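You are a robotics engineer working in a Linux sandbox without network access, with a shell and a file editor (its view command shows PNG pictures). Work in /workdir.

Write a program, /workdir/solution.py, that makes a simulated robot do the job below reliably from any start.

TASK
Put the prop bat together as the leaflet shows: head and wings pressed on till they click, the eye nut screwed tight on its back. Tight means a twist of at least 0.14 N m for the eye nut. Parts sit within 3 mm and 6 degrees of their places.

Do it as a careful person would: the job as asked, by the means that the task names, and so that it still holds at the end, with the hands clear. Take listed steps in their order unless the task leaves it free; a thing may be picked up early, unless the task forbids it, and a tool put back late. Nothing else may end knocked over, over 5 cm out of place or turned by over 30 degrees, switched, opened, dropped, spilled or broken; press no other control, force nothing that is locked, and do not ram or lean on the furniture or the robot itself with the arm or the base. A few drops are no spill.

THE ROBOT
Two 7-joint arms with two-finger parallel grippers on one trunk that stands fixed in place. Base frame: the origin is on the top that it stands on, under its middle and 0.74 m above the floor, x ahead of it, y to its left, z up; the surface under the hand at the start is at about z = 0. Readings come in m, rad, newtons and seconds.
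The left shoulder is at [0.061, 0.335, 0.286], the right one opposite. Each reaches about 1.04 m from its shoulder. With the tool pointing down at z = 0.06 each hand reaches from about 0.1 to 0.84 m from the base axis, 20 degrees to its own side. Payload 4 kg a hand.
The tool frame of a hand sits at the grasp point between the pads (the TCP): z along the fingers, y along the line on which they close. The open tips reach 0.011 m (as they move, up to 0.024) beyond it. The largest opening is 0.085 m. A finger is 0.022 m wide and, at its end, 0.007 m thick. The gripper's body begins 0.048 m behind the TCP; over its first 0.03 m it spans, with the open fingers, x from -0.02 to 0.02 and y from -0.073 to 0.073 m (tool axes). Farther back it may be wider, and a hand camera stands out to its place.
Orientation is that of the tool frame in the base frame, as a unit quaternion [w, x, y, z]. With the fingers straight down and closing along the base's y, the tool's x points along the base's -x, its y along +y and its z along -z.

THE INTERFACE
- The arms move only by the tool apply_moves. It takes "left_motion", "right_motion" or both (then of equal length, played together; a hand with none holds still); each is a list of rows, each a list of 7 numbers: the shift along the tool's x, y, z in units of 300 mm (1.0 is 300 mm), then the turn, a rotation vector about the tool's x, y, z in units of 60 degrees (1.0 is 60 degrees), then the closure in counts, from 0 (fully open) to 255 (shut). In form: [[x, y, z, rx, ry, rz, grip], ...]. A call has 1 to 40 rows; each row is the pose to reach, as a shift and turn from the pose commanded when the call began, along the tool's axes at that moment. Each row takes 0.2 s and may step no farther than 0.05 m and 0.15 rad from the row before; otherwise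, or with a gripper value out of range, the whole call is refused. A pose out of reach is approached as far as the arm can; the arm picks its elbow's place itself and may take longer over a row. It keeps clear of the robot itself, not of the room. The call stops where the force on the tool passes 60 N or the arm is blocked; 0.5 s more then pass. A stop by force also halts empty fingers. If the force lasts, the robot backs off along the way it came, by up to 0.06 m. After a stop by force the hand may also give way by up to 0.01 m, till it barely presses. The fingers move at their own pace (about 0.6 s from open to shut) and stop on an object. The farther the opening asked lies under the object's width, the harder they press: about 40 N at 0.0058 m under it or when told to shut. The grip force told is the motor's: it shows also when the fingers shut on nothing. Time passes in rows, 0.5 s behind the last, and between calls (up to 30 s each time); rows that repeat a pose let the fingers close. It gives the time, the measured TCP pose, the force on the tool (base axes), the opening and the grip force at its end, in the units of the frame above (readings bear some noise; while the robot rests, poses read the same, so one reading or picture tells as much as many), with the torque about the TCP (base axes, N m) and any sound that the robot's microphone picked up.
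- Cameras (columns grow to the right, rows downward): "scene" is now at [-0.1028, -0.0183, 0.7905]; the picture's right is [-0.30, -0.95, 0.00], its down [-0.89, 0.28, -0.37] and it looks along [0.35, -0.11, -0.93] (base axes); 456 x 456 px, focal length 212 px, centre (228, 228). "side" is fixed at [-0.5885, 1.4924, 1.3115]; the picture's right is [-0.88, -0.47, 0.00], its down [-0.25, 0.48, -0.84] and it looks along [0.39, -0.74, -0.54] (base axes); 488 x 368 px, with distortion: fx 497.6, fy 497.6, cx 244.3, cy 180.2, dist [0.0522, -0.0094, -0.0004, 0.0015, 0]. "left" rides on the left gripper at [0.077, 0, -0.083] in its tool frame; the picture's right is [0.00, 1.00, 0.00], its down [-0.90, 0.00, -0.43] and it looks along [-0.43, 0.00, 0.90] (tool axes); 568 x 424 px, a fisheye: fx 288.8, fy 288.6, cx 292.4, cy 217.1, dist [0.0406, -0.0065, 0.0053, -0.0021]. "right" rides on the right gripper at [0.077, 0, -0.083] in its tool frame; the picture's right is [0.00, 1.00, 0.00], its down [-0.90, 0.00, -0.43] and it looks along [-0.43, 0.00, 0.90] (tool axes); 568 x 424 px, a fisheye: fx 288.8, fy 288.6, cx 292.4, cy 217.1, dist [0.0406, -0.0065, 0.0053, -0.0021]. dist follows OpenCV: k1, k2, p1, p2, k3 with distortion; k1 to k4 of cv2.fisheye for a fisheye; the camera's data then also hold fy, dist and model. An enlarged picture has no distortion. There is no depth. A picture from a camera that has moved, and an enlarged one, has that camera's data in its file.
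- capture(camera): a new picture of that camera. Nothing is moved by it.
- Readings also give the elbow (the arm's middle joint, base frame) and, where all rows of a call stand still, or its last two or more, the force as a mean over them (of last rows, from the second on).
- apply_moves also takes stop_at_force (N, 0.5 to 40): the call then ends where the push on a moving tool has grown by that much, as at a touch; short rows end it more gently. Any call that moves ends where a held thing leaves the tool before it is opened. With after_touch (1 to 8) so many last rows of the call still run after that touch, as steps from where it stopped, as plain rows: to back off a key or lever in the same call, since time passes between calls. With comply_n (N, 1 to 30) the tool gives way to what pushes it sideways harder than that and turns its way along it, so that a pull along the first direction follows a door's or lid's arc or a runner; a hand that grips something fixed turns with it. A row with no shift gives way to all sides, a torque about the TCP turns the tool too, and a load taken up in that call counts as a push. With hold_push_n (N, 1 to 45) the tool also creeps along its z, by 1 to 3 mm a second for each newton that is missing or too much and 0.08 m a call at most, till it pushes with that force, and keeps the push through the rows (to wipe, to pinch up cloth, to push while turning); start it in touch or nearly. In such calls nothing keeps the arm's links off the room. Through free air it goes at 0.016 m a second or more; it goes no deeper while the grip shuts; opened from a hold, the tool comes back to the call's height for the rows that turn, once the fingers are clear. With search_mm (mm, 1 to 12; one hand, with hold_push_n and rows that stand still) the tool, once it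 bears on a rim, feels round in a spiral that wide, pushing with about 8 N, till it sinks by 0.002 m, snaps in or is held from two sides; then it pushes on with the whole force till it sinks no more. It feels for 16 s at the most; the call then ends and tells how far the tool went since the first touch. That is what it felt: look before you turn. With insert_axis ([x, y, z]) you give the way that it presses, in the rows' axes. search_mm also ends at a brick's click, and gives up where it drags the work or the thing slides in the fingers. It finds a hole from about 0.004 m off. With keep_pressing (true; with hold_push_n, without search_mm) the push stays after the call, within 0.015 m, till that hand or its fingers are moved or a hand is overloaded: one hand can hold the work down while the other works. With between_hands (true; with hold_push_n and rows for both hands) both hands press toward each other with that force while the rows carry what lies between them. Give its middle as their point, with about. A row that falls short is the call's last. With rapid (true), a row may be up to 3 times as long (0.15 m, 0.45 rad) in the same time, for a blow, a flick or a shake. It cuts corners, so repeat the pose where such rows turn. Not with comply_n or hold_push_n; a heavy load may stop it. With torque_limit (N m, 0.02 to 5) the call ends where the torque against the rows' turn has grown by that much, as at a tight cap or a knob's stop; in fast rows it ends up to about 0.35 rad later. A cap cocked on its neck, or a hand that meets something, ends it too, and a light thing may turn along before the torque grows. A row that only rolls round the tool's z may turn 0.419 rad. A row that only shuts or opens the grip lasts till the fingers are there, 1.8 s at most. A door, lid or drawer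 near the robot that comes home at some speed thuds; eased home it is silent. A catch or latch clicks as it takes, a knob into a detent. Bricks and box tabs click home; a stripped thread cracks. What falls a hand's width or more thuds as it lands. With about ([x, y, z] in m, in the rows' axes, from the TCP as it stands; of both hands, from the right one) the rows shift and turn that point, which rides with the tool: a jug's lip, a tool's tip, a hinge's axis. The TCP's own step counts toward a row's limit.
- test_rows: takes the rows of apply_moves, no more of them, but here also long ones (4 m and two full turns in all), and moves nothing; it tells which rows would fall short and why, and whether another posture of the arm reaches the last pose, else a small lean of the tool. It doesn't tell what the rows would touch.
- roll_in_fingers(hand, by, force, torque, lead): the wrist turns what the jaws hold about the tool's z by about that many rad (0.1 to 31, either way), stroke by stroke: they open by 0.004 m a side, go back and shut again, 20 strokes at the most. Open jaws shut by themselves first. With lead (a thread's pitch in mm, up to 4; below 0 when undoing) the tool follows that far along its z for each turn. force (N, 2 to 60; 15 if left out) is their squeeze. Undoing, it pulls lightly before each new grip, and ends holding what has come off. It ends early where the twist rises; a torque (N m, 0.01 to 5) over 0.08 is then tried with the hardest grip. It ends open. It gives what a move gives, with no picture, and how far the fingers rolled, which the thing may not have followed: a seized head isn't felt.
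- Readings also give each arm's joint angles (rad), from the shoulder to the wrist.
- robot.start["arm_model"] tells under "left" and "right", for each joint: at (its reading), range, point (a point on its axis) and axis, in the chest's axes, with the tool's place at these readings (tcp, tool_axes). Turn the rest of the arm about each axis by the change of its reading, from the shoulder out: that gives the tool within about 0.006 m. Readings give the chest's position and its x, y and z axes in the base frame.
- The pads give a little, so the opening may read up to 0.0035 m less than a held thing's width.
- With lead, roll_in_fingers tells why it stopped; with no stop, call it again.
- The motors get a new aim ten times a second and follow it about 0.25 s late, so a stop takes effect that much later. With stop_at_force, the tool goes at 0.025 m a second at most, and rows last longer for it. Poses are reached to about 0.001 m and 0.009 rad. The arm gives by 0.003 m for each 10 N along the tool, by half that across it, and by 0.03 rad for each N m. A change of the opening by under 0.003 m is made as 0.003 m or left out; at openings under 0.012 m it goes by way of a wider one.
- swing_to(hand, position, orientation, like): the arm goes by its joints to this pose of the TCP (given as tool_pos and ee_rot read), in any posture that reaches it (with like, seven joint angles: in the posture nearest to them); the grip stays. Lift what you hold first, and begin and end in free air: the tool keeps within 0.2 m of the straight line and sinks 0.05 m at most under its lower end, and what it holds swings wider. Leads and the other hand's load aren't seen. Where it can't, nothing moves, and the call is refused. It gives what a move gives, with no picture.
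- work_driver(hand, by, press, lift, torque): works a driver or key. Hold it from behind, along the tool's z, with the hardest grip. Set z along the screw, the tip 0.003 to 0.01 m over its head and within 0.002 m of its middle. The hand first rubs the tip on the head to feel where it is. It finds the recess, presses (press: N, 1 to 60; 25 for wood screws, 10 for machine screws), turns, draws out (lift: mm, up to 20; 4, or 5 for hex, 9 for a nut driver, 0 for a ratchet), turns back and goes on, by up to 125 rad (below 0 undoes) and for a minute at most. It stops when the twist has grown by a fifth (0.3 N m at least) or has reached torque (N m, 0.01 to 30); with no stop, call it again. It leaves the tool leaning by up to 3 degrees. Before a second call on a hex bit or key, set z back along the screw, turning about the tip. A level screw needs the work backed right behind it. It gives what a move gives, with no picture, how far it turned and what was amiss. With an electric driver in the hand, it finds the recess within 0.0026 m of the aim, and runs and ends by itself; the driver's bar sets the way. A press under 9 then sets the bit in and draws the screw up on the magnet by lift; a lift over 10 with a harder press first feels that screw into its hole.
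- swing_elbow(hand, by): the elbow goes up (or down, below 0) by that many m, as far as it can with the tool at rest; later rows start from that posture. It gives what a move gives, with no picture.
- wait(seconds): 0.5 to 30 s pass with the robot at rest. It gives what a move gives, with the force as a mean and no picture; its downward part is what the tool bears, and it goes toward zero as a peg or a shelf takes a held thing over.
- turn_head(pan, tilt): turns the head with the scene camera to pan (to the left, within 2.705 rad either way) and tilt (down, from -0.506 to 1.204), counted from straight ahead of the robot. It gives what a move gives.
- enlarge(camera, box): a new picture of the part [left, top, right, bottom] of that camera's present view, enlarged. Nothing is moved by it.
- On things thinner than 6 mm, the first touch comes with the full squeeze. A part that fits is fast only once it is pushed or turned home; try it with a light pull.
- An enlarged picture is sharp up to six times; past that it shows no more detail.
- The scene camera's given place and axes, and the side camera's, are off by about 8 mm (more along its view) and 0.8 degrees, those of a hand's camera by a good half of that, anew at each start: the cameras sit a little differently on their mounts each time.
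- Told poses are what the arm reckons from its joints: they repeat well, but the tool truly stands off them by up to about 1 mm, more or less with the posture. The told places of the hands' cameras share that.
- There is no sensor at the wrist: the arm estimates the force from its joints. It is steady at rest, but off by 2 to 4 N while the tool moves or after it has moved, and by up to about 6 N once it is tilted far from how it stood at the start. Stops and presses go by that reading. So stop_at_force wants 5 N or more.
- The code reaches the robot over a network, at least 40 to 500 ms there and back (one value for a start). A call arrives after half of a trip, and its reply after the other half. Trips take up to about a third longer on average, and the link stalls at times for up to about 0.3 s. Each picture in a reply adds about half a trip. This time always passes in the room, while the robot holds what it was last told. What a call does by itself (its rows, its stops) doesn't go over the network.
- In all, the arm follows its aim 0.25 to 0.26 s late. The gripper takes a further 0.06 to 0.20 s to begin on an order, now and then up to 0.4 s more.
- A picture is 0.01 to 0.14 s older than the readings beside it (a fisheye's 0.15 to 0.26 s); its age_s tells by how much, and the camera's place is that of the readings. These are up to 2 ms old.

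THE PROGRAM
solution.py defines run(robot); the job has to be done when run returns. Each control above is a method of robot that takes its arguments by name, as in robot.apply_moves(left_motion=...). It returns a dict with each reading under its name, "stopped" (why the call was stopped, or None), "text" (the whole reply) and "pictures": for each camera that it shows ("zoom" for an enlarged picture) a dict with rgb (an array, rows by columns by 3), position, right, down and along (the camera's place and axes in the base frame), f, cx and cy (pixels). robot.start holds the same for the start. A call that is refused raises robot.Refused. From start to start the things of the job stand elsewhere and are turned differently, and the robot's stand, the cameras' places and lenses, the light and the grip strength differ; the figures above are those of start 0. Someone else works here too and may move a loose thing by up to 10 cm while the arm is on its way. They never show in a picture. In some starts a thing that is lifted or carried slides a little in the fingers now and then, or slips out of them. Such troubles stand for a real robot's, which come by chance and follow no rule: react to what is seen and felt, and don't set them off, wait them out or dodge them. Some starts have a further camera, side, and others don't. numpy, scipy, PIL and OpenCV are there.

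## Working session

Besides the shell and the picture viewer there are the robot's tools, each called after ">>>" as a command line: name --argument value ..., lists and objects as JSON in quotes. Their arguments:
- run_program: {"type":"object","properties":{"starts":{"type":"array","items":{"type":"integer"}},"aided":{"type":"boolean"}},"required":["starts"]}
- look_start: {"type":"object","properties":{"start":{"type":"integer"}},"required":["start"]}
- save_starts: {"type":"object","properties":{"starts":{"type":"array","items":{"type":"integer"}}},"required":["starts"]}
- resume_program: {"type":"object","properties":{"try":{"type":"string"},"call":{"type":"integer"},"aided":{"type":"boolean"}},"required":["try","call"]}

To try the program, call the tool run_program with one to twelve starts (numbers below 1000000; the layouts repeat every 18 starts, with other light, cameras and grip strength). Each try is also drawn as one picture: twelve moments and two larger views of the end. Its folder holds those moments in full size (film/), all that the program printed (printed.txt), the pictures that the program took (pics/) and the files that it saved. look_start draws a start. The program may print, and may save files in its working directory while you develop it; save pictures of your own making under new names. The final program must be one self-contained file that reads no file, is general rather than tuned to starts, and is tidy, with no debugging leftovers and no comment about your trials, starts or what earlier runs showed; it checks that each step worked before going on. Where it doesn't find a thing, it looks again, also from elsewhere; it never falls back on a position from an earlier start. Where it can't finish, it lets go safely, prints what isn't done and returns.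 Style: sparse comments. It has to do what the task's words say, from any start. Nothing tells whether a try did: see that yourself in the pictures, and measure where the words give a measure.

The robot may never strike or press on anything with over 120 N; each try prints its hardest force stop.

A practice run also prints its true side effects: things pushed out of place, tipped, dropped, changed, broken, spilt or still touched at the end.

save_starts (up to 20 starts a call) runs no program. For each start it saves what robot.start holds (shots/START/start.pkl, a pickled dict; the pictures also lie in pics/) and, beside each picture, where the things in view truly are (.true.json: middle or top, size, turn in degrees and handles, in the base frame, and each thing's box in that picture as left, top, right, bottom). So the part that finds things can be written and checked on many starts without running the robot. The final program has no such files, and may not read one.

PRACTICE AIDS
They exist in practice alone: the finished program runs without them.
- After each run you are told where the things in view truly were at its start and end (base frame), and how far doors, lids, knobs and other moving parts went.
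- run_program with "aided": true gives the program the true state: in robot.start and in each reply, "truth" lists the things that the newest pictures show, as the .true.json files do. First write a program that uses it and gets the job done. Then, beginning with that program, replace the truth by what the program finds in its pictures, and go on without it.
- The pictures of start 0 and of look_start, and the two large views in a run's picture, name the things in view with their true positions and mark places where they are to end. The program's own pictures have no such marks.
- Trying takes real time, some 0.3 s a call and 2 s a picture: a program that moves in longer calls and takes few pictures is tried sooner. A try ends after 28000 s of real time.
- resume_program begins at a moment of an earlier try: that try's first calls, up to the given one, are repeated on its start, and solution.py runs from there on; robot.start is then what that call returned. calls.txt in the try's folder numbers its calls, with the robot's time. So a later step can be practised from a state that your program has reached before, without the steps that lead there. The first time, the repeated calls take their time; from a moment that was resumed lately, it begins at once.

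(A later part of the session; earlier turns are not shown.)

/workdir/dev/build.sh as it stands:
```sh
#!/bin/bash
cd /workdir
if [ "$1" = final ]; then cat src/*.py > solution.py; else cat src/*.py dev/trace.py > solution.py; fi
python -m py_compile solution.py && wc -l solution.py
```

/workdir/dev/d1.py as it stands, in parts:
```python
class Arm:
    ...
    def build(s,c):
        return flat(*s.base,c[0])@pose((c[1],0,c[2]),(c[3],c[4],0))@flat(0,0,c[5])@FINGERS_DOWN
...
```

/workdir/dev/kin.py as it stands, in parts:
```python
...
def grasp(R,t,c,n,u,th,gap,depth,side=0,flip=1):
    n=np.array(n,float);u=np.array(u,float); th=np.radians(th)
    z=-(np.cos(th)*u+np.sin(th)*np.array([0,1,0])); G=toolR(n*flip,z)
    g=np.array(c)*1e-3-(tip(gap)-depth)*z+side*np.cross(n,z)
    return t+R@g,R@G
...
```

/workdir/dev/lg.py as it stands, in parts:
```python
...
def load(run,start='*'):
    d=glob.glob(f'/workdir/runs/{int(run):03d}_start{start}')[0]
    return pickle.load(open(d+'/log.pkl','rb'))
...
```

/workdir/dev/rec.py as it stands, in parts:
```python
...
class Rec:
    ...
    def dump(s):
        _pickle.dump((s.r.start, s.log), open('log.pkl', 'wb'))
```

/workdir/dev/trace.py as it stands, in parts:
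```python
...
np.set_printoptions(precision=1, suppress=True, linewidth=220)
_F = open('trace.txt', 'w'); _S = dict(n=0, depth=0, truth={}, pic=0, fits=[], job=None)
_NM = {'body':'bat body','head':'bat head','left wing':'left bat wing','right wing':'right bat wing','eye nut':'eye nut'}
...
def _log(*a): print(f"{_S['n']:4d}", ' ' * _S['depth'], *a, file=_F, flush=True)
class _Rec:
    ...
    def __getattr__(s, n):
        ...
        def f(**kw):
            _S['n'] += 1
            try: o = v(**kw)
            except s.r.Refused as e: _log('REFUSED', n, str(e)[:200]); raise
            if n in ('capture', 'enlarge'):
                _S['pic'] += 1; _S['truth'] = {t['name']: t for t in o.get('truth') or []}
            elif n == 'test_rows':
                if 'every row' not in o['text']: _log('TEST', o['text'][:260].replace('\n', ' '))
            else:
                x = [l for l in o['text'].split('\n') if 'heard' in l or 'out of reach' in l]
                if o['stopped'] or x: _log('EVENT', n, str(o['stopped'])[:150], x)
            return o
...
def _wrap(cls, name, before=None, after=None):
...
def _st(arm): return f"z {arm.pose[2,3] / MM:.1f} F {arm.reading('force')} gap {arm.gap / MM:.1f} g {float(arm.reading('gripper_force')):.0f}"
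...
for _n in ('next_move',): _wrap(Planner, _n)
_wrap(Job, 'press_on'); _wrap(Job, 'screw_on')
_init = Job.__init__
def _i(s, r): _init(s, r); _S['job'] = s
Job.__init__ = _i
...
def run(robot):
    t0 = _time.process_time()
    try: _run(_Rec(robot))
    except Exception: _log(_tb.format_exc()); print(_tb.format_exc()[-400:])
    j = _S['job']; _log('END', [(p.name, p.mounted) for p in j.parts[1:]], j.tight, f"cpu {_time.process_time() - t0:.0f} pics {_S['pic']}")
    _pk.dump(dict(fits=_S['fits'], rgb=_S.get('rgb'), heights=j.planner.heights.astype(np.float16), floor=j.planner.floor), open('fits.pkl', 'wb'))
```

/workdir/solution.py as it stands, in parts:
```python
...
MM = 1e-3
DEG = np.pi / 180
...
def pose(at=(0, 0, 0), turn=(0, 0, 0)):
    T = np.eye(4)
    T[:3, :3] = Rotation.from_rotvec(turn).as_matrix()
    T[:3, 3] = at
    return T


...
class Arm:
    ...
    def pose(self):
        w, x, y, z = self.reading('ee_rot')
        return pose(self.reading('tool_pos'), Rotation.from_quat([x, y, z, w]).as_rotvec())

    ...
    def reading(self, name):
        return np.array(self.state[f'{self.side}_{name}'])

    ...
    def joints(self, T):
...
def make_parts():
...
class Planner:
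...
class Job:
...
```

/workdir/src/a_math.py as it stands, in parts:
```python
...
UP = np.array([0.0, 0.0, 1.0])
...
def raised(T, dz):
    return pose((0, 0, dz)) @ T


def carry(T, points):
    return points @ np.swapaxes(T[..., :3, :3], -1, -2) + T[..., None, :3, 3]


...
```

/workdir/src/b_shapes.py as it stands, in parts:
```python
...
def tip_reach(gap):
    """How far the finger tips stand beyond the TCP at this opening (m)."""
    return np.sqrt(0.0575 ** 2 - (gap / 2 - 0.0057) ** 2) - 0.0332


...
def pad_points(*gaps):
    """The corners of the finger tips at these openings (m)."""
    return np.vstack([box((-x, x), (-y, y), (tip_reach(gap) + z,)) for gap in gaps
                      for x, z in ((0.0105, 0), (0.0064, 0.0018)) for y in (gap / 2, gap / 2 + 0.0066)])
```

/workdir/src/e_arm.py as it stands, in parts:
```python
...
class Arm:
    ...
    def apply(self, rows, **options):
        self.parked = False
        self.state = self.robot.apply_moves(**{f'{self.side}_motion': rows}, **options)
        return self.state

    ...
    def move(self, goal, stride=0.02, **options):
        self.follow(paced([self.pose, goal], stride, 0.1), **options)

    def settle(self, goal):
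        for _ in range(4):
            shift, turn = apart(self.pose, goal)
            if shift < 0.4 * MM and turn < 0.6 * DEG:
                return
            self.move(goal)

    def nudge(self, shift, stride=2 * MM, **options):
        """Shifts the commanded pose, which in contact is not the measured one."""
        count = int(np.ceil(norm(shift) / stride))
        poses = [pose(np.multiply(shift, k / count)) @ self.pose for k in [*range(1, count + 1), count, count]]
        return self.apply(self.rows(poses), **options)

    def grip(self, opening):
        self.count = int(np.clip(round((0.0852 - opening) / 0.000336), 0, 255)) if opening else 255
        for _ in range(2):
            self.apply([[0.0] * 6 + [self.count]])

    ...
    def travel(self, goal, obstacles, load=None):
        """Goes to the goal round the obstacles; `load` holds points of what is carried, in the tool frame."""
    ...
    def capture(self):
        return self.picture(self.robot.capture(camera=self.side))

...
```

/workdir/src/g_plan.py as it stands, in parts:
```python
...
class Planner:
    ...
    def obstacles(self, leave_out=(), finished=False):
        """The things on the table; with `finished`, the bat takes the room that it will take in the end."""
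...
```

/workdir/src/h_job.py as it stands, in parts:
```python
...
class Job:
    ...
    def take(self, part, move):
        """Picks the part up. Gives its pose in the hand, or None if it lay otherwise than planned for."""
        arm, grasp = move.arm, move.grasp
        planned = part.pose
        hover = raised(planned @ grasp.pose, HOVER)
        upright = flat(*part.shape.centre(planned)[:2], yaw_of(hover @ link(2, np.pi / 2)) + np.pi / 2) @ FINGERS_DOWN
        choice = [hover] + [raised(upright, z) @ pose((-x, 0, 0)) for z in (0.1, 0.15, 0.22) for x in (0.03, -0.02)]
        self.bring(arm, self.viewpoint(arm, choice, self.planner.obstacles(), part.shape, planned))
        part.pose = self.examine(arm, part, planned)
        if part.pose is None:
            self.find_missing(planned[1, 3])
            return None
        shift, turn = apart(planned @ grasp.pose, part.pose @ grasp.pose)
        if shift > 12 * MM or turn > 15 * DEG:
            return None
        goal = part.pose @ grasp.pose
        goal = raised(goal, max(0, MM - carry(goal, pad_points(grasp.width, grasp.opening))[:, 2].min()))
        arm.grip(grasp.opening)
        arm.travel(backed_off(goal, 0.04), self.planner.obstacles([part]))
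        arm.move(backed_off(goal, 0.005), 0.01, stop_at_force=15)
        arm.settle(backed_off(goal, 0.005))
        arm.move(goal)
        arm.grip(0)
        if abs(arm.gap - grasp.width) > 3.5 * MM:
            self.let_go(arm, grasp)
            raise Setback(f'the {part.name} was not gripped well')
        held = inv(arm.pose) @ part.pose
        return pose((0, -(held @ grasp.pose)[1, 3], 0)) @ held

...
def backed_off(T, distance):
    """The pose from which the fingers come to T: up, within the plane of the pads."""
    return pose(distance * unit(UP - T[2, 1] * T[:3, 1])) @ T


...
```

```bash
cd /workdir; sed -n '/step head/,$p' runs/020_start1/trace.txt | grep -v 'nudge -> \[-0.  -0.  -1.5' | cut -c1-200 | sed 's/  */ /g'; echo; sed 's/  */ /g' runs/020_start3/trace.txt | cut -c1-220 | head -90
```

```text
 49 step head right g5 > [350. -60. 0.] y30 t0
 56 examine -> head [334.1 -85.8 6.3] y25 t71 pic 20 q 0.97/1.00 err [ 0.6 0.3 -1.4] yaw 0.0 tilt 70.5/71
 66 take -> z 27.6 F [-1.2 -0.4 0. ] gap 37.4 g 28 off [0.1 0. 0.3] [ 0. -0.2 -0. ] q3 -0.1
 70 in_hand -> pic 21 q 1.00/0.77 moved [-0.9 0. 0.7] [-2.1 -0.8 1.1] err [ 0.3 -0.5 -1.4] yaw -0.0 tilt 1.4/1 gap 37.4
 79 step eye nut left g3 > [ 470. -220. 0.] y90 t0
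 88 examine -> eye nut [ 443.9 -126.3 8.8] y-87 t102 pic 22 q 0.84/1.00 0.84/1.00 0.85/1.00 0.85/1.00 0.85/1.00 err [ 0.7 -0.2 -1.1] yaw -0.1 tilt 102.2/102
 99 take -> z 25.1 F [-0.7 -0.1 0.6] gap 28.9 g 29 off [ 0.3 -0. -0.3] [ 0.3 -0. -0.1] q3 0.2
 104 in_hand -> pic 23 q 0.93/0.78 moved [-0.7 -0.1 1.1] [-0.7 0.1 1. ] err [ 1.7 -0.7 -1. ] yaw 0.1 tilt 1.0/1 gap 28.9
 113 step head right g0 seat 0
 122 examine -> head [349.8 -58.7 -0.5] y29 t0 pic 24 q 1.00/1.00 err [-0.5 0.1 -0.9] yaw -1.0 tilt 0.5/0
 134 take -> z 37.4 F [ 0.8 -0.2 0.6] gap 37.4 g 29 off [0.1 0. 0.3] [-0. 0.3 0.4] q3 -0.0
 138 in_hand -> pic 25 q 0.99/0.79 moved [-0.3 0.1 0.6] [ 0.4 0.2 -0.2] err [ 0.4 -0.2 -1.6] yaw -0.4 tilt 0.3/0 gap 37.4
 145 line_up -> pic 26 q 0.97/1.00 body err [-0.9 0.7 -0.1] yaw -0.5 tilt 0.1/0 off [-0.1 0.3 12.2] home z 90.3 z 102.5 F [ 1.2 1.3 -2.3] gap 37.4 g 29
 146 nudge -> [-0. -0. -8.2] z 96.1 F [-0.3 -0.8 2.5] gap 37.4 g 29
 154 EVENT apply_moves None ['heard: snap']
 155 nudge -> [0. 0. 6.9] z 89.3 F [ 2.3 -0.7 -1.2] gap 37.4 g 28
 158 step left wing left g0 seat 0
 167 examine -> left wing [ 237.6 -125.6 -1. ] y128 t0 pic 27 q 0.59/1.00 0.96/1.00 err [-0.7 -0.2 -1.4] yaw -0.8 tilt 0.2/0
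 179 take -> z 29.2 F [ 0. -0.8 -0.2] gap 15.9 g 28 off [ 0.3 -0. 0.4] [-0.2 -0.1 -0.2] q3 -0.0
 183 in_hand -> pic 28 q 0.81/0.62 moved [0.3 0.1 0.5] [ 1.5 -1.2 0.6] err [-0.1 1.4 -3.5] yaw -1.0 tilt 2.1/0 gap 15.9
 189 line_up -> pic 29 q 0.97/0.76 body err [ 0.1 0.8 -1.3] yaw -0.7 tilt 0.1/0 off [-0.1 -0.1 12.7] home z 87.3 z 100.0 F [ 0.1 -0.8 -1.4] gap 15.9 g 29
 190 nudge -> [-0. -0. -8.7] z 91.1 F [-0.5 0.1 -1.2] gap 15.9 g 29
 197 EVENT apply_moves None ['heard: snap']
 198 nudge -> [0. 0. 6.2] z 87.0 F [-2.5 1.4 0.6] gap 15.9 g 29
 201 step right wing left g0 seat 0
 209 examine -> right wing [ 298.3 -253.4 -0.7] y92 t0 pic 30 q 0.97/1.00 err [ 0.9 1. -0.7] yaw 0.5 tilt 0.2/0
 224 SETBACK in take the right wing was not gripped well
 224 step right wing right g2 seat 0
 233 examine -> right wing None pic 31 q 0.00/1.00 0.13/1.00 guess err [-35.1 -69. -0.7] yaw 8.5 tilt 0.2/0
 233 find_missing ['right wing']
 233 scan (0, -0.2)
 241 examine -> right wing [ 334.8 -174.9 -0.2] y84 t0 pic 33 q 0.98/1.00 err [ 0.5 1.1 -0.5] yaw 0.9 tilt 0.1/0
 241 take -> None
 241 step right wing right g2 seat 0
 248 examine -> right wing [ 335.9 -175.2 -0.3] y84 t0 pic 34 q 0.96/1.00 err [ 1.6 0.7 -0.4] yaw 0.8 tilt 0.2/0
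 256 take -> z 30.6 F [-0.2 0.4 4.3] gap 15.9 g 29 off [-0.5 -0. 1.7] [0.2 0.1 0. ] q3 -0.1
 260 in_hand -> pic 35 q 0.87/0.25 moved [-0.3 -0.1 1.1] [-1. -1. -0.1] err [ 0.4 0.7 -2.8] yaw -0.3 tilt 1.1/0 gap 15.9
 263 line_up -> pic 36 q 0.89/0.55 body err [ 0.3 0.4 -2. ] yaw -0.6 tilt 0.1/0 off [-0. -0.1 13.2] home z 87.9 z 101.1 F [-0.2 1.2 0.5] gap 15.9 g 29
 264 nudge -> [-0. -0. -9.2] z 91.7 F [-0.6 1.6 0. ] gap 15.9 g 29
 273 EVENT apply_moves None ['heard: snap']
 274 nudge -> [ 0. 0. 10.4] z 88.8 F [-0.3 2.2 0.5] gap 15.9 g 28
 277 step eye nut right g11 seat 2
 285 examine -> eye nut [ 468.1 -220.2 -0.9] y90 t2 pic 37 q 0.65/1.00 0.66/1.00 0.69/1.00 0.68/1.00 0.63/1.00 0.65/1.00 0.10/1.00 err [ 0.2 0.6 -0.3] yaw -0.4 tilt 2.3/0
 297 take -> z 34.6 F [-0.7 0.6 -0.9] gap 5.9 g 28 off [ 0.7 -0. 0.3] [-0.4 -0. 0.2] q3 0.0
 301 in_hand -> pic 38 q 1.00/0.12 moved [ 0.3 -0. -0.3] [0.2 1.5 0.1] err [-0.1 0.8 0.1] yaw -0.2 tilt 1.6/2 gap 5.9
 308 line_up -> pic 39 q 0.83/0.97 0.81/0.98 0.76/0.97 0.80/0.97 0.82/0.98 body err [ 0. 1.6 -0.4] yaw -0.8 tilt 0.1/0 off [ 0.8 0.6 12.8] home z 111.8 z 124.6 F [-0.9 2.1 -0.1] gap 5.9 g 28
 364 REFUSED apply_moves row 1 steps farther than a row can; nothing moved
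 364 END [('head', True), ('left wing', True), ('right wing', True), ('eye nut', True)] False cpu 22 pics 39

 2 scan (1, -0.2)
 11 calibrate -> True pic 3 q 1.00/0.52
 13 examine -> body [233.1 -98.7 -0. ] y-126 t0 pic 5 q 0.48/1.00 0.98/1.00 err [ 0.9 -2.3 -0. ] yaw -0.1 tilt 0.2/0
 14 examine -> head None pic 6 q 0.33/1.00 0.34/1.00 0.34/1.00 0.33/1.00 0.40/1.00 0.32/1.00 0.33/1.00 0.28/1.00 guess err [ 237.9 -314.6 8.7] yaw 36.0 tilt 0.0/71
 15 examine -> left wing [ 279.4 -226.5 0.3] y166 t0 pic 7 q 0.95/1.00 err [-0.2 -2. 0.2] yaw -0.4 tilt 0.2/0
 16 examine -> right wing [319.7 41.3 0.1] y137 t0 pic 8 q 0.57/1.00 0.96/1.00 err [ 0. -3.1 -0.4] yaw 1.1 tilt 0.2/0
 17 examine -> eye nut None pic 9 q 0.30/1.00 0.46/1.00 0.44/1.00 guess err [-382.9 114.3 12.7] yaw -143.0 tilt 0.0/102
 17 scan (1, 0.05)
 22 examine -> head [190.1 229.7 7.4] y-60 t70 pic 11 q 0.96/1.00 err [ 1.6 -3.5 -0.4] yaw -0.2 tilt 70.4/71
 23 examine -> eye nut [396.7 -87.8 9.8] y86 t103 pic 12 q 0.38/1.00 0.44/1.00 0.48/1.00 0.58/1.00 0.66/1.00 0.65/1.00 0.26/1.00 err [-0.1 -2.1 -0.3] yaw -1.3 tilt 102.8/102
 23 scan (1, -0.45)
 27 scan (1, -0.7)
 31 scan (0, -0.2)
 40 calibrate -> True pic 17 q 1.00/0.52
 41 scan (0, 0.05)
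 45 scan (0, 0.3)
 49 scan (0, 0.55)
 53 find_missing []
 53 step head right g7 > [350. -20. 0.] y30 t0
 60 examine -> head [187.8 232. 5.9] y-60 t70 pic 22 q 0.97/1.00 err [-0.6 -1.2 -1.6] yaw -0.1 tilt 69.8/71
 68 take -> z 30.6 F [-0.3 -1.8 -0.1] gap 37.3 g 35 off [ 0.6 -0. 0.3] [-0.3 -0.1 0.4] q3 0.1
 70 TEST right hand would fall short: row 17, 18, 19, 20, 21, 22, 23, 24 (row 17: joint 7 at its end (1 is at the shoulder); short by 0.003 m and 1.78 rad; another posture of the arm reaches the last pose)
 71 EVENT swing_elbow None ['right hand out of reach, approached as far as the arm can: row 1']
 72 TEST right hand would fall short: row 17, 18, 19, 20, 21, 22, 23, 24 (row 17: joint 6, 7 at its end (1 is at the shoulder); short by 0.003 m and 1.78 rad; another posture of the arm reaches the last pose)
 72 SETBACK in travel the right arm found no way
 75 in_hand -> pic 23 q 1.00/0.75 moved [-2.2 -0. 0.4] [ 0.9 -0.9 -0.4] err [ 0.5 0.7 -0.7] yaw -0.1 tilt 70.9/71 gap 37.3
 77 EVENT apply_moves stopped in row 1 (right hand): the held thing left the tool; the commanded pose is now the measured one []
 77 SETBACK in follow the right arm was held up
 77 step head right g5 > [230. 20. 0.] y30 t0
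 81 EVENT apply_moves None ['heard: thud, thud']
 85 examine -> head None pic 24 q 0.10/1.00 0.00/0.96 0.23/1.00 0.01/1.00 guess err [-398.6 -23.2 -2.6] yaw -95.1 tilt 69.8/90
 85 find_missing ['head']
 85 scan (0, 0.3)
 93 examine -> head None pic 26 q 0.18/1.00 0.19/1.00 0.13/1.00 0.20/1.00 guess err [-296.2 51.6 7.7] yaw -91.0 tilt 0.0/90
 93 scan (1, 0.05)
 95 REFUSED swing_to it found no way there; nothing moved
 101 scan (0, 0.05)
 106 scan (0, 0.55)
 111 examine -> head None pic 30 q 0.30/1.00 0.41/1.00 0.61/1.00 0.37/1.00 guess err [-385.9 481.3 -5.6] yaw 81.0 tilt 130.5/90
 112 examine -> head None pic 31 q 0.38/1.00 0.46/1.00 0.40/1.00 0.40/1.00 0.40/1.00 0.25/1.00 0.36/1.00 0.32/1.00 guess err [-241.7 188.1 1.8] yaw 61.0 tilt 46.2/90
 112 scan (1, -0.2)
 117 scan (0, -0.2)
 122 scan (1, -0.45)
 127 scan (1, -0.7)
 131 scan (0, 0.3)
 136 scan (1, 0.05)
 141 scan (0, 0.05)
 146 scan (0, 0.55)
 151 examine -> head None pic 40 q 0.35/1.00 0.37/1.00 0.33/1.00 0.27/1.00 0.38/1.00 0.48/1.00 0.31/1.00 0.40/1.00 guess err [-365.4 481.3 7.7] yaw 157.0 tilt 0.0/90
 152 examine -> head None pic 41 q 0.36/1.00 0.36/1.00 0.36/1.00 0.34/1.00 0.29/1.00 0.29/1.00 0.37/1.00 0.35/1.00 guess err [-241.7 181.4 -5.6] yaw 137.0 tilt 130.5/90
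 152 scan (1, -0.2)
 157 scan (0, -0.2)
 162 scan (1, -0.45)
 167 scan (1, -0.7)
 171 take -> None
 171 step eye nut left g6 > [ 390. -100. 9.8] y176 t103
 178 examine -> eye nut [396.8 -86.3 9.3] y87 t103 pic 46 q 0.79/1.00 0.80/1.00 0.80/1.00 0.80/1.00 0.82/1.00 err [-0. -0.1 -1.1] yaw 0.2 tilt 103.3/102
 190 take -> z 26.4 F [1.4 0.5 2.2] gap 28.8 g 35 off [-0. 0. 0.9] [-0. 0.2 -0. ] q3 -0.0
 191 EVENT apply_moves stopped in row 3 (left hand): the held thing left the tool; the commanded pose is now the measured one []
 191 SETBACK in follow the left arm was held up
 194 step eye nut right g6 > [390. -60. 9.3] y177 t103
 203 examine -> eye nut [396. -80.9 8.7] y86 t103 pic 47 q 0.84/1.00 0.83/1.00 0.84/1.00 0.83/1.00 0.84/1.00 err [ 0.2 0.7 -1.6] yaw -1.2 tilt 103.4/102
 218 SETBACK in take the eye nut was not gripped well
 218 step eye nut left g9 > [ 390. -260. 8.7] y-4 t103
 227 examine -> eye nut [384.2 -64.6 9.4] y91 t102 pic 48 q 0.14/1.00 0.87/1.00 0.60/1.00 err [ 1.5 0.7 -0.5] yaw -179.1 tilt 102.2/102
 227 take -> None
 227 step eye nut left g7 > [ 390. -100. 9.4] y-179 t102
 235 examine -> eye nut [382.9 -64.3 8.7] y90 t102 pic 49 q 0.84/1.00 0.84/1.00 0.84/1.00 0.84/1.00 0.85/1.00 err [ 0.2 0.9 -1.3] yaw -179.5 tilt 102.1/102
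 250 SETBACK in take the eye nut was not gripped well
 250 step eye nut right g7 > [ 390. -100. 8.7] y-180 t102
 259 examine -> eye nut [381.1 -78.8 9.5] y82 t102 pic 50 q 0.12/1.00 0.90/1.00 0.63/1.00 err [ 1.2 -0.4 -0.4] yaw -0.9 tilt 102.1/102
 259 take -> None
 259 step eye nut right g7 > [ 390. -100. 9.5] y172 t102
 267 examine -> eye nut [380.8 -78.8 8.6] y82 t102 pic 51 q 0.86/1.00 err [ 0.9 -0.3 -1.2] yaw -0.6 tilt 102.0/102
 279 SETBACK in take the eye nut was not gripped well
 279 step eye nut right g9 > [390. -60. 8.6] y-158 t102
 287 examine -> eye nut [378.2 -63.9 9.6] y91 t102 pic 52 q 0.09/1.00 0.87/1.00 0.59/1.00 err [ 1.5 0.5 -0.3] yaw -179.1 tilt 102.0/102
 287 take -> None
 287 step eye nut left g4 > [ 350. -100. 9.6] y151 t102
 296 examine -> eye nut [375.6 -64. 8.8] y90 t103 pic 53 q 0.80/1.00 0.83/1.00 0.81/1.00 0.82/1.00 0.84/1.00 err [-1.2 0.2 -1.3] yaw -179.8 tilt 102.7/102
 308 take -> z 27.7 F [0.6 0.4 2.3] gap 28.8 g 36 off [-0.9 -0. 1.3] [0.1 0.1 0. ] q3 -0.1
 311 EVENT apply_moves stopped in row 2 (left hand): the held thing left the tool; the commanded pose is now the measured one []
 311 SETBACK in follow the left arm was held up
 314 step eye nut left g9 > [ 350. -300. 8.8] y60 t103
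 322 examine -> eye nut [359.2 -41.4 9.3] y54 t102 pic 54 q 0.12/1.00 0.65/1.00 0.61/1.00 err [ 2. 1.8 -0.6] yaw 148.7 tilt 102.1/102
 322 take -> None
 322 step eye nut right g4 > [390. -20. 9.3] y-126 t102
 331 examine -> eye nut [353.5 -50.9 9.9] y84 t102 pic 55 q 0.65/1.00 0.62/1.00 0.64/1.00 0.66/1.00 0.51/1.00 0.72/1.00 0.33/1.00 err [-0.3 1.3 0. ] yaw 179.4 tilt 102.0/102
 331 take -> None
 334 END [('head', False), ('left wing', False), ('right wing', False), ('eye nut', False)] False cpu 139 pics 55
```

View /workdir/runs/020_start3/film.png

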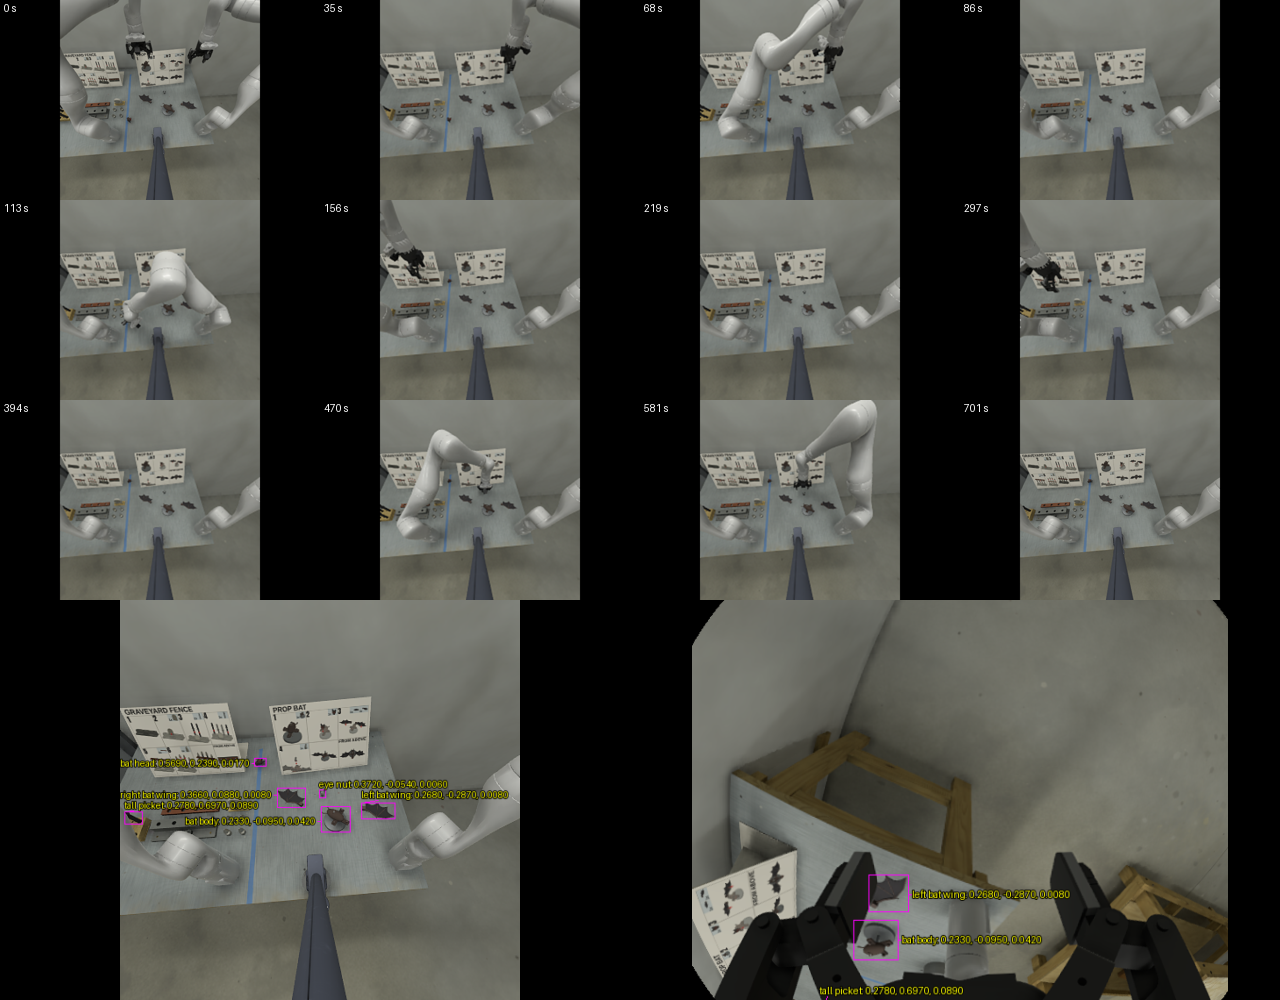

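```bash
cd /workdir; python - <<'E'
def sub(f,a,b,n=1):
    s=open(f).read(); assert s.count(a)>=1,(f,a); open(f,'w').write(s.replace(a,b) if n==0 else s.replace(a,b,n))
f='dev/trace.py'
sub(f,"if 'every row' not in o['text']: _log('TEST', o['text'][:260].replace('\\n', ' '))",
"""if 'every row' not in o['text']:
                    a = _S['job'].arms['right_motion' in kw]; r = np.array(list(kw.values())[0][-1])
                    _log('TEST', o['text'][:260].replace('\\n', ' '), a.reading('joint angles'), a.joints(a.pose), a.joints(a.pose @ pose(r[:3] * 0.3, r[3:6] * 60 * DEG)))""")
sub(f,"                if o['stopped'] or x: _log(","""                for sd in ('left', 'right'):
                    if sd + '_motion' in kw or kw.get('hand') == sd:
                        print(_S['n'], n[:5], sd[0], len(kw.get(sd + '_motion', [])), 'p', np.array(o[sd + '_tool_pos']) / MM, 'F', np.array(o[sd + '_force']), 'T', np.array(o[sd + '_torque']) * 10,
                              'gap', round(o[sd + '_finger_gap'] / MM, 1), 'q', np.array(o[sd + '_joint angles']), file=_G, flush=True)
                if o['stopped'] or x: _log(""")
sub(f,"_F = open('trace.txt', 'w');","_F = open('trace.txt', 'w'); _G = open('moves.txt', 'w');")
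sub(f,"_init = Job.__init__","""def _snap(s):
    return dict(arms=[{k: (dict(v, rgb=np.zeros_like(v['rgb'])) if k == 'lens' else {a: b for a, b in v.items() if a.startswith(('left', 'right'))} if k == 'state' else v) for k, v in a.__dict__.items() if k != 'robot'} for a in s.arms],
                parts=[dict(pose=p.pose, mounted=p.mounted, mishaps=p.mishaps.copy()) for p in s.parts], heights=s.planner.heights, floor=s.planner.floor)
_step = Job.step
def _stp(s, *a):
    _S.setdefault('snaps', {})[_S['n']] = _zl.compress(_pk.dumps(_snap(s))); _pk.dump(_S['snaps'], open('snaps.pkl', 'wb')); return _step(s, *a)
Job.step = _stp
_RESUME = None
def _restore(s, r):
    import base64
    d = _pk.loads(_zl.decompress(base64.b64decode(_RESUME)))
    s.arms = [Arm.__new__(Arm) for _ in range(2)]
    for a, v in zip(s.arms, d['arms']): a.__dict__.update(v); a.robot = r
    s.parts = make_parts(); s.body, s.nut = s.parts[0], s.parts[-1]; s.tight = False
    for p, v in zip(s.parts, d['parts']): p.__dict__.update(v)
    s.planner = Planner(s.arms, s.parts); s.planner.heights, s.planner.floor = d['heights'], d['floor']; s.survey = lambda: None
_init = Job.__init__""")
sub(f,"def _i(s, r): _init(s, r); _S['job'] = s","def _i(s, r): (_restore if _RESUME else _init)(s, r); _S['job'] = s")
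E
cat > dev/res.py <<'E'
# res.py run start call [extra.py]: builds a solution.py that goes on from the state saved at that call
import sys,glob,pickle,base64,subprocess
subprocess.run(['/workdir/dev/build.sh'])
d=glob.glob(f'/workdir/runs/{int(sys.argv[1]):03d}_start{sys.argv[2]}')[0]
S=pickle.load(open(d+'/snaps.pkl','rb')); print(list(S))
with open('/workdir/solution.py','a') as f:
    f.write(f'\n_RESUME = {base64.b64encode(S[int(sys.argv[3])])!r}\n')
    if len(sys.argv)>4: f.write(open(sys.argv[4]).read())
E
python - <<'E'
import pickle,numpy as np
st=pickle.load(open('/workdir/shots/1/start.pkl','rb'))
for s in ('left','right'): print(st['arm_model'][s]['range'])
E
grep -n "screw\|turn(" dev/e*.py | head -20
```

```text
[[-3.05433, 3.05433], [-2.19911, 2.19911], [-3.05433, 3.05433], [0.03491, 2.53073], [-3.05433, 3.05433], [-2.04204, 2.04204], [-3.05433, 3.05433]]
[[-3.05433, 3.05433], [-2.19911, 2.19911], [-3.05433, 3.05433], [0.03491, 2.53073], [-3.05433, 3.05433], [-2.04204, 2.04204], [-3.05433, 3.05433]]
```

```bash
cd /workdir; cat > dev/ed.py <<'E'
def sub(f,a,b,n=1):
    f=f if '/' in f else __import__('glob').glob(f'/workdir/src/{f}_*.py')[0]
    s=open(f).read(); assert s.count(a)>=1,(f,a); open(f,'w').write(s.replace(a,b) if n==0 else s.replace(a,b,n))
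def between(f,a,b,new):
    f=f if '/' in f else __import__('glob').glob(f'/workdir/src/{f}_*.py')[0]
    s=open(f).read(); i=s.index(a); j=s.index(b,i+1) if b else len(s); open(f,'w').write(s[:i]+new+s[j:])
E
cd dev; python - <<'E'
from ed import *
sub('e','''    def grip(self, opening):''','''    def touch_down(self, reach, step=MM, force=3.5):
        """Sinks step by step until the tool bears on something, then eases off. Gives the pose at the touch."""
        self.apply([[0.0] * 6 + [self.count]] * 3)
        idle, asked = self.reading('force')[2], self.pose[2, 3]
        for _ in range(int(reach / step)):
            self.nudge(-step * UP)
            asked -= step
            if self.reading('force')[2] - idle > force:
                break
        touch = self.pose
        self.nudge(UP * max(touch[2, 3] - asked, 0.1 * MM))
        return touch

    def grip(self, opening):''')
between('h','''        goal = raised(goal, max(0, MM - carry(goal, pad_points(grasp.width, grasp.opening))''','''        arm.grip(0)
        if abs(arm.gap - grasp.width) > 3.5''','''        lowest = carry(goal, pad_points(grasp.width))[:, 2].min()
        arm.grip(grasp.opening)
        arm.travel(backed_off(goal, 0.04), self.planner.obstacles([part]))
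        arm.move(backed_off(goal, 0.005), 0.01, stop_at_force=15)
        arm.settle(backed_off(goal, 0.005))
        if lowest < 3 * MM:
            arm.move(raised(goal, MM - lowest))
            stretch = (tip_reach(arm.gap) - tip_reach(grasp.width)) * goal[2, 2]
            goal = raised(arm.touch_down(7 * MM), stretch + 0.3 * MM)
        arm.move(goal)
''')
sub('/workdir/dev/trace.py',"_wrap(Job, 'press_on');","""_wrap(Arm, 'touch_down', None, lambda r, s, *a, **k: f'pads at {carry(r, pad_points(s.gap))[:, 2].min() / MM:.1f}')
_grip = Arm.grip
def _g(s, o):
    _grip(s, o)
    if _S['job'].nut.mounted and not o and _S['truth']:
        s.robot.capture(camera=s.side); _log('  regrip', _st(s), ' '.join(f"{n[:5]} {t['yaw']} {np.array(t['centre']) / MM} t{t['tilt']}" for n, t in _S['truth'].items() if n in ('eye nut', 'bat body')))
Arm.grip = _g
_wrap(Job, 'press_on');""")
E
cd ..; dev/build.sh
```

```text
1393 solution.py
```

>>> run_program --starts '[1,3]' --aided true

```text
start 1: the program ran to its end; ended at 539 s after 351 calls; force stops 0; side effects: none; picture: runs/021_start1/film.png
truly, at the start (base frame, m): bat body middle [0.272, 0.119, 0.042], turned 90.0 degrees; bat head middle [0.348, -0.105, 0.016], turned 25.0 degrees; left bat wing middle [0.191, -0.168, 0.008], turned 129.0 degrees; right bat wing middle [0.361, -0.257, 0.008], turned 91.0 degrees; eye nut middle [0.425, -0.127, 0.006], turned -87.0 degrees; bat leaflet middle [0.605, 0.06, 0.133], turned -89.0 degrees; small headstone middle [0.33, 0.315, 0.044], turned -90.0 degrees
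truly, at the end (base frame, m): bat body middle [0.271, 0.12, 0.042], turned 90.0 degrees; bat head middle [0.271, 0.176, 0.077], turned 90.0 degrees; left bat wing middle [0.177, 0.125, 0.066], turned 90.0 degrees; right bat wing middle [0.366, 0.125, 0.066], turned 90.0 degrees; eye nut middle [0.453, -0.14, 0.006], turned -86.0 degrees; tall picket middle [0.278, 0.753, 0.089], turned -90.0 degrees; tall picket middle [0.278, 0.697, 0.089], turned -90.0 degrees; short picket middle [0.222, 0.753, 0.074], turned -90.0 degrees; short picket middle [0.222, 0.697, 0.074], turned -90.0 degrees
the left arm found no way
no way to take the eye nut and fit it
the left wing was not gripped well
no way to take the eye nut and fit it
Not done: eye nut

start 3: the program ran to its end; ended at 753 s after 544 calls; force stops 0; side effects: none; picture: runs/021_start3/film.png
truly, at the start (base frame, m): bat body middle [0.233, -0.095, 0.042], turned -126.0 degrees; bat head middle [0.171, 0.217, 0.016], turned -60.0 degrees; left bat wing middle [0.268, -0.287, 0.008], turned 166.0 degrees; right bat wing middle [0.366, 0.088, 0.008], turned 136.0 degrees; eye nut middle [0.415, -0.087, 0.006], turned 87.0 degrees; bat leaflet middle [0.596, -0.071, 0.133], turned -86.0 degrees; small headstone middle [0.33, 0.315, 0.044], turned -90.0 degrees; finial middle [0.267, 0.287, 0.024], turned 90.0 degrees
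truly, at the end (base frame, m): bat body middle [0.233, -0.095, 0.042], turned -126.0 degrees; bat head middle [0.199, -0.14, 0.077], turned -127.0 degrees; left bat wing middle [0.306, -0.155, 0.066], turned -126.0 degrees; right bat wing middle [0.154, -0.043, 0.066], turned -127.0 degrees; eye nut middle [0.338, 0.025, 0.006], turned 56.0 degrees; tall picket middle [0.278, 0.697, 0.089], turned -90.0 degrees
the left arm found no way
the left arm found no way
the left arm found no way
the right arm was held up
the right arm found no way
the right arm found no way
no way to take the eye nut and fit it
Not done: eye nut
```

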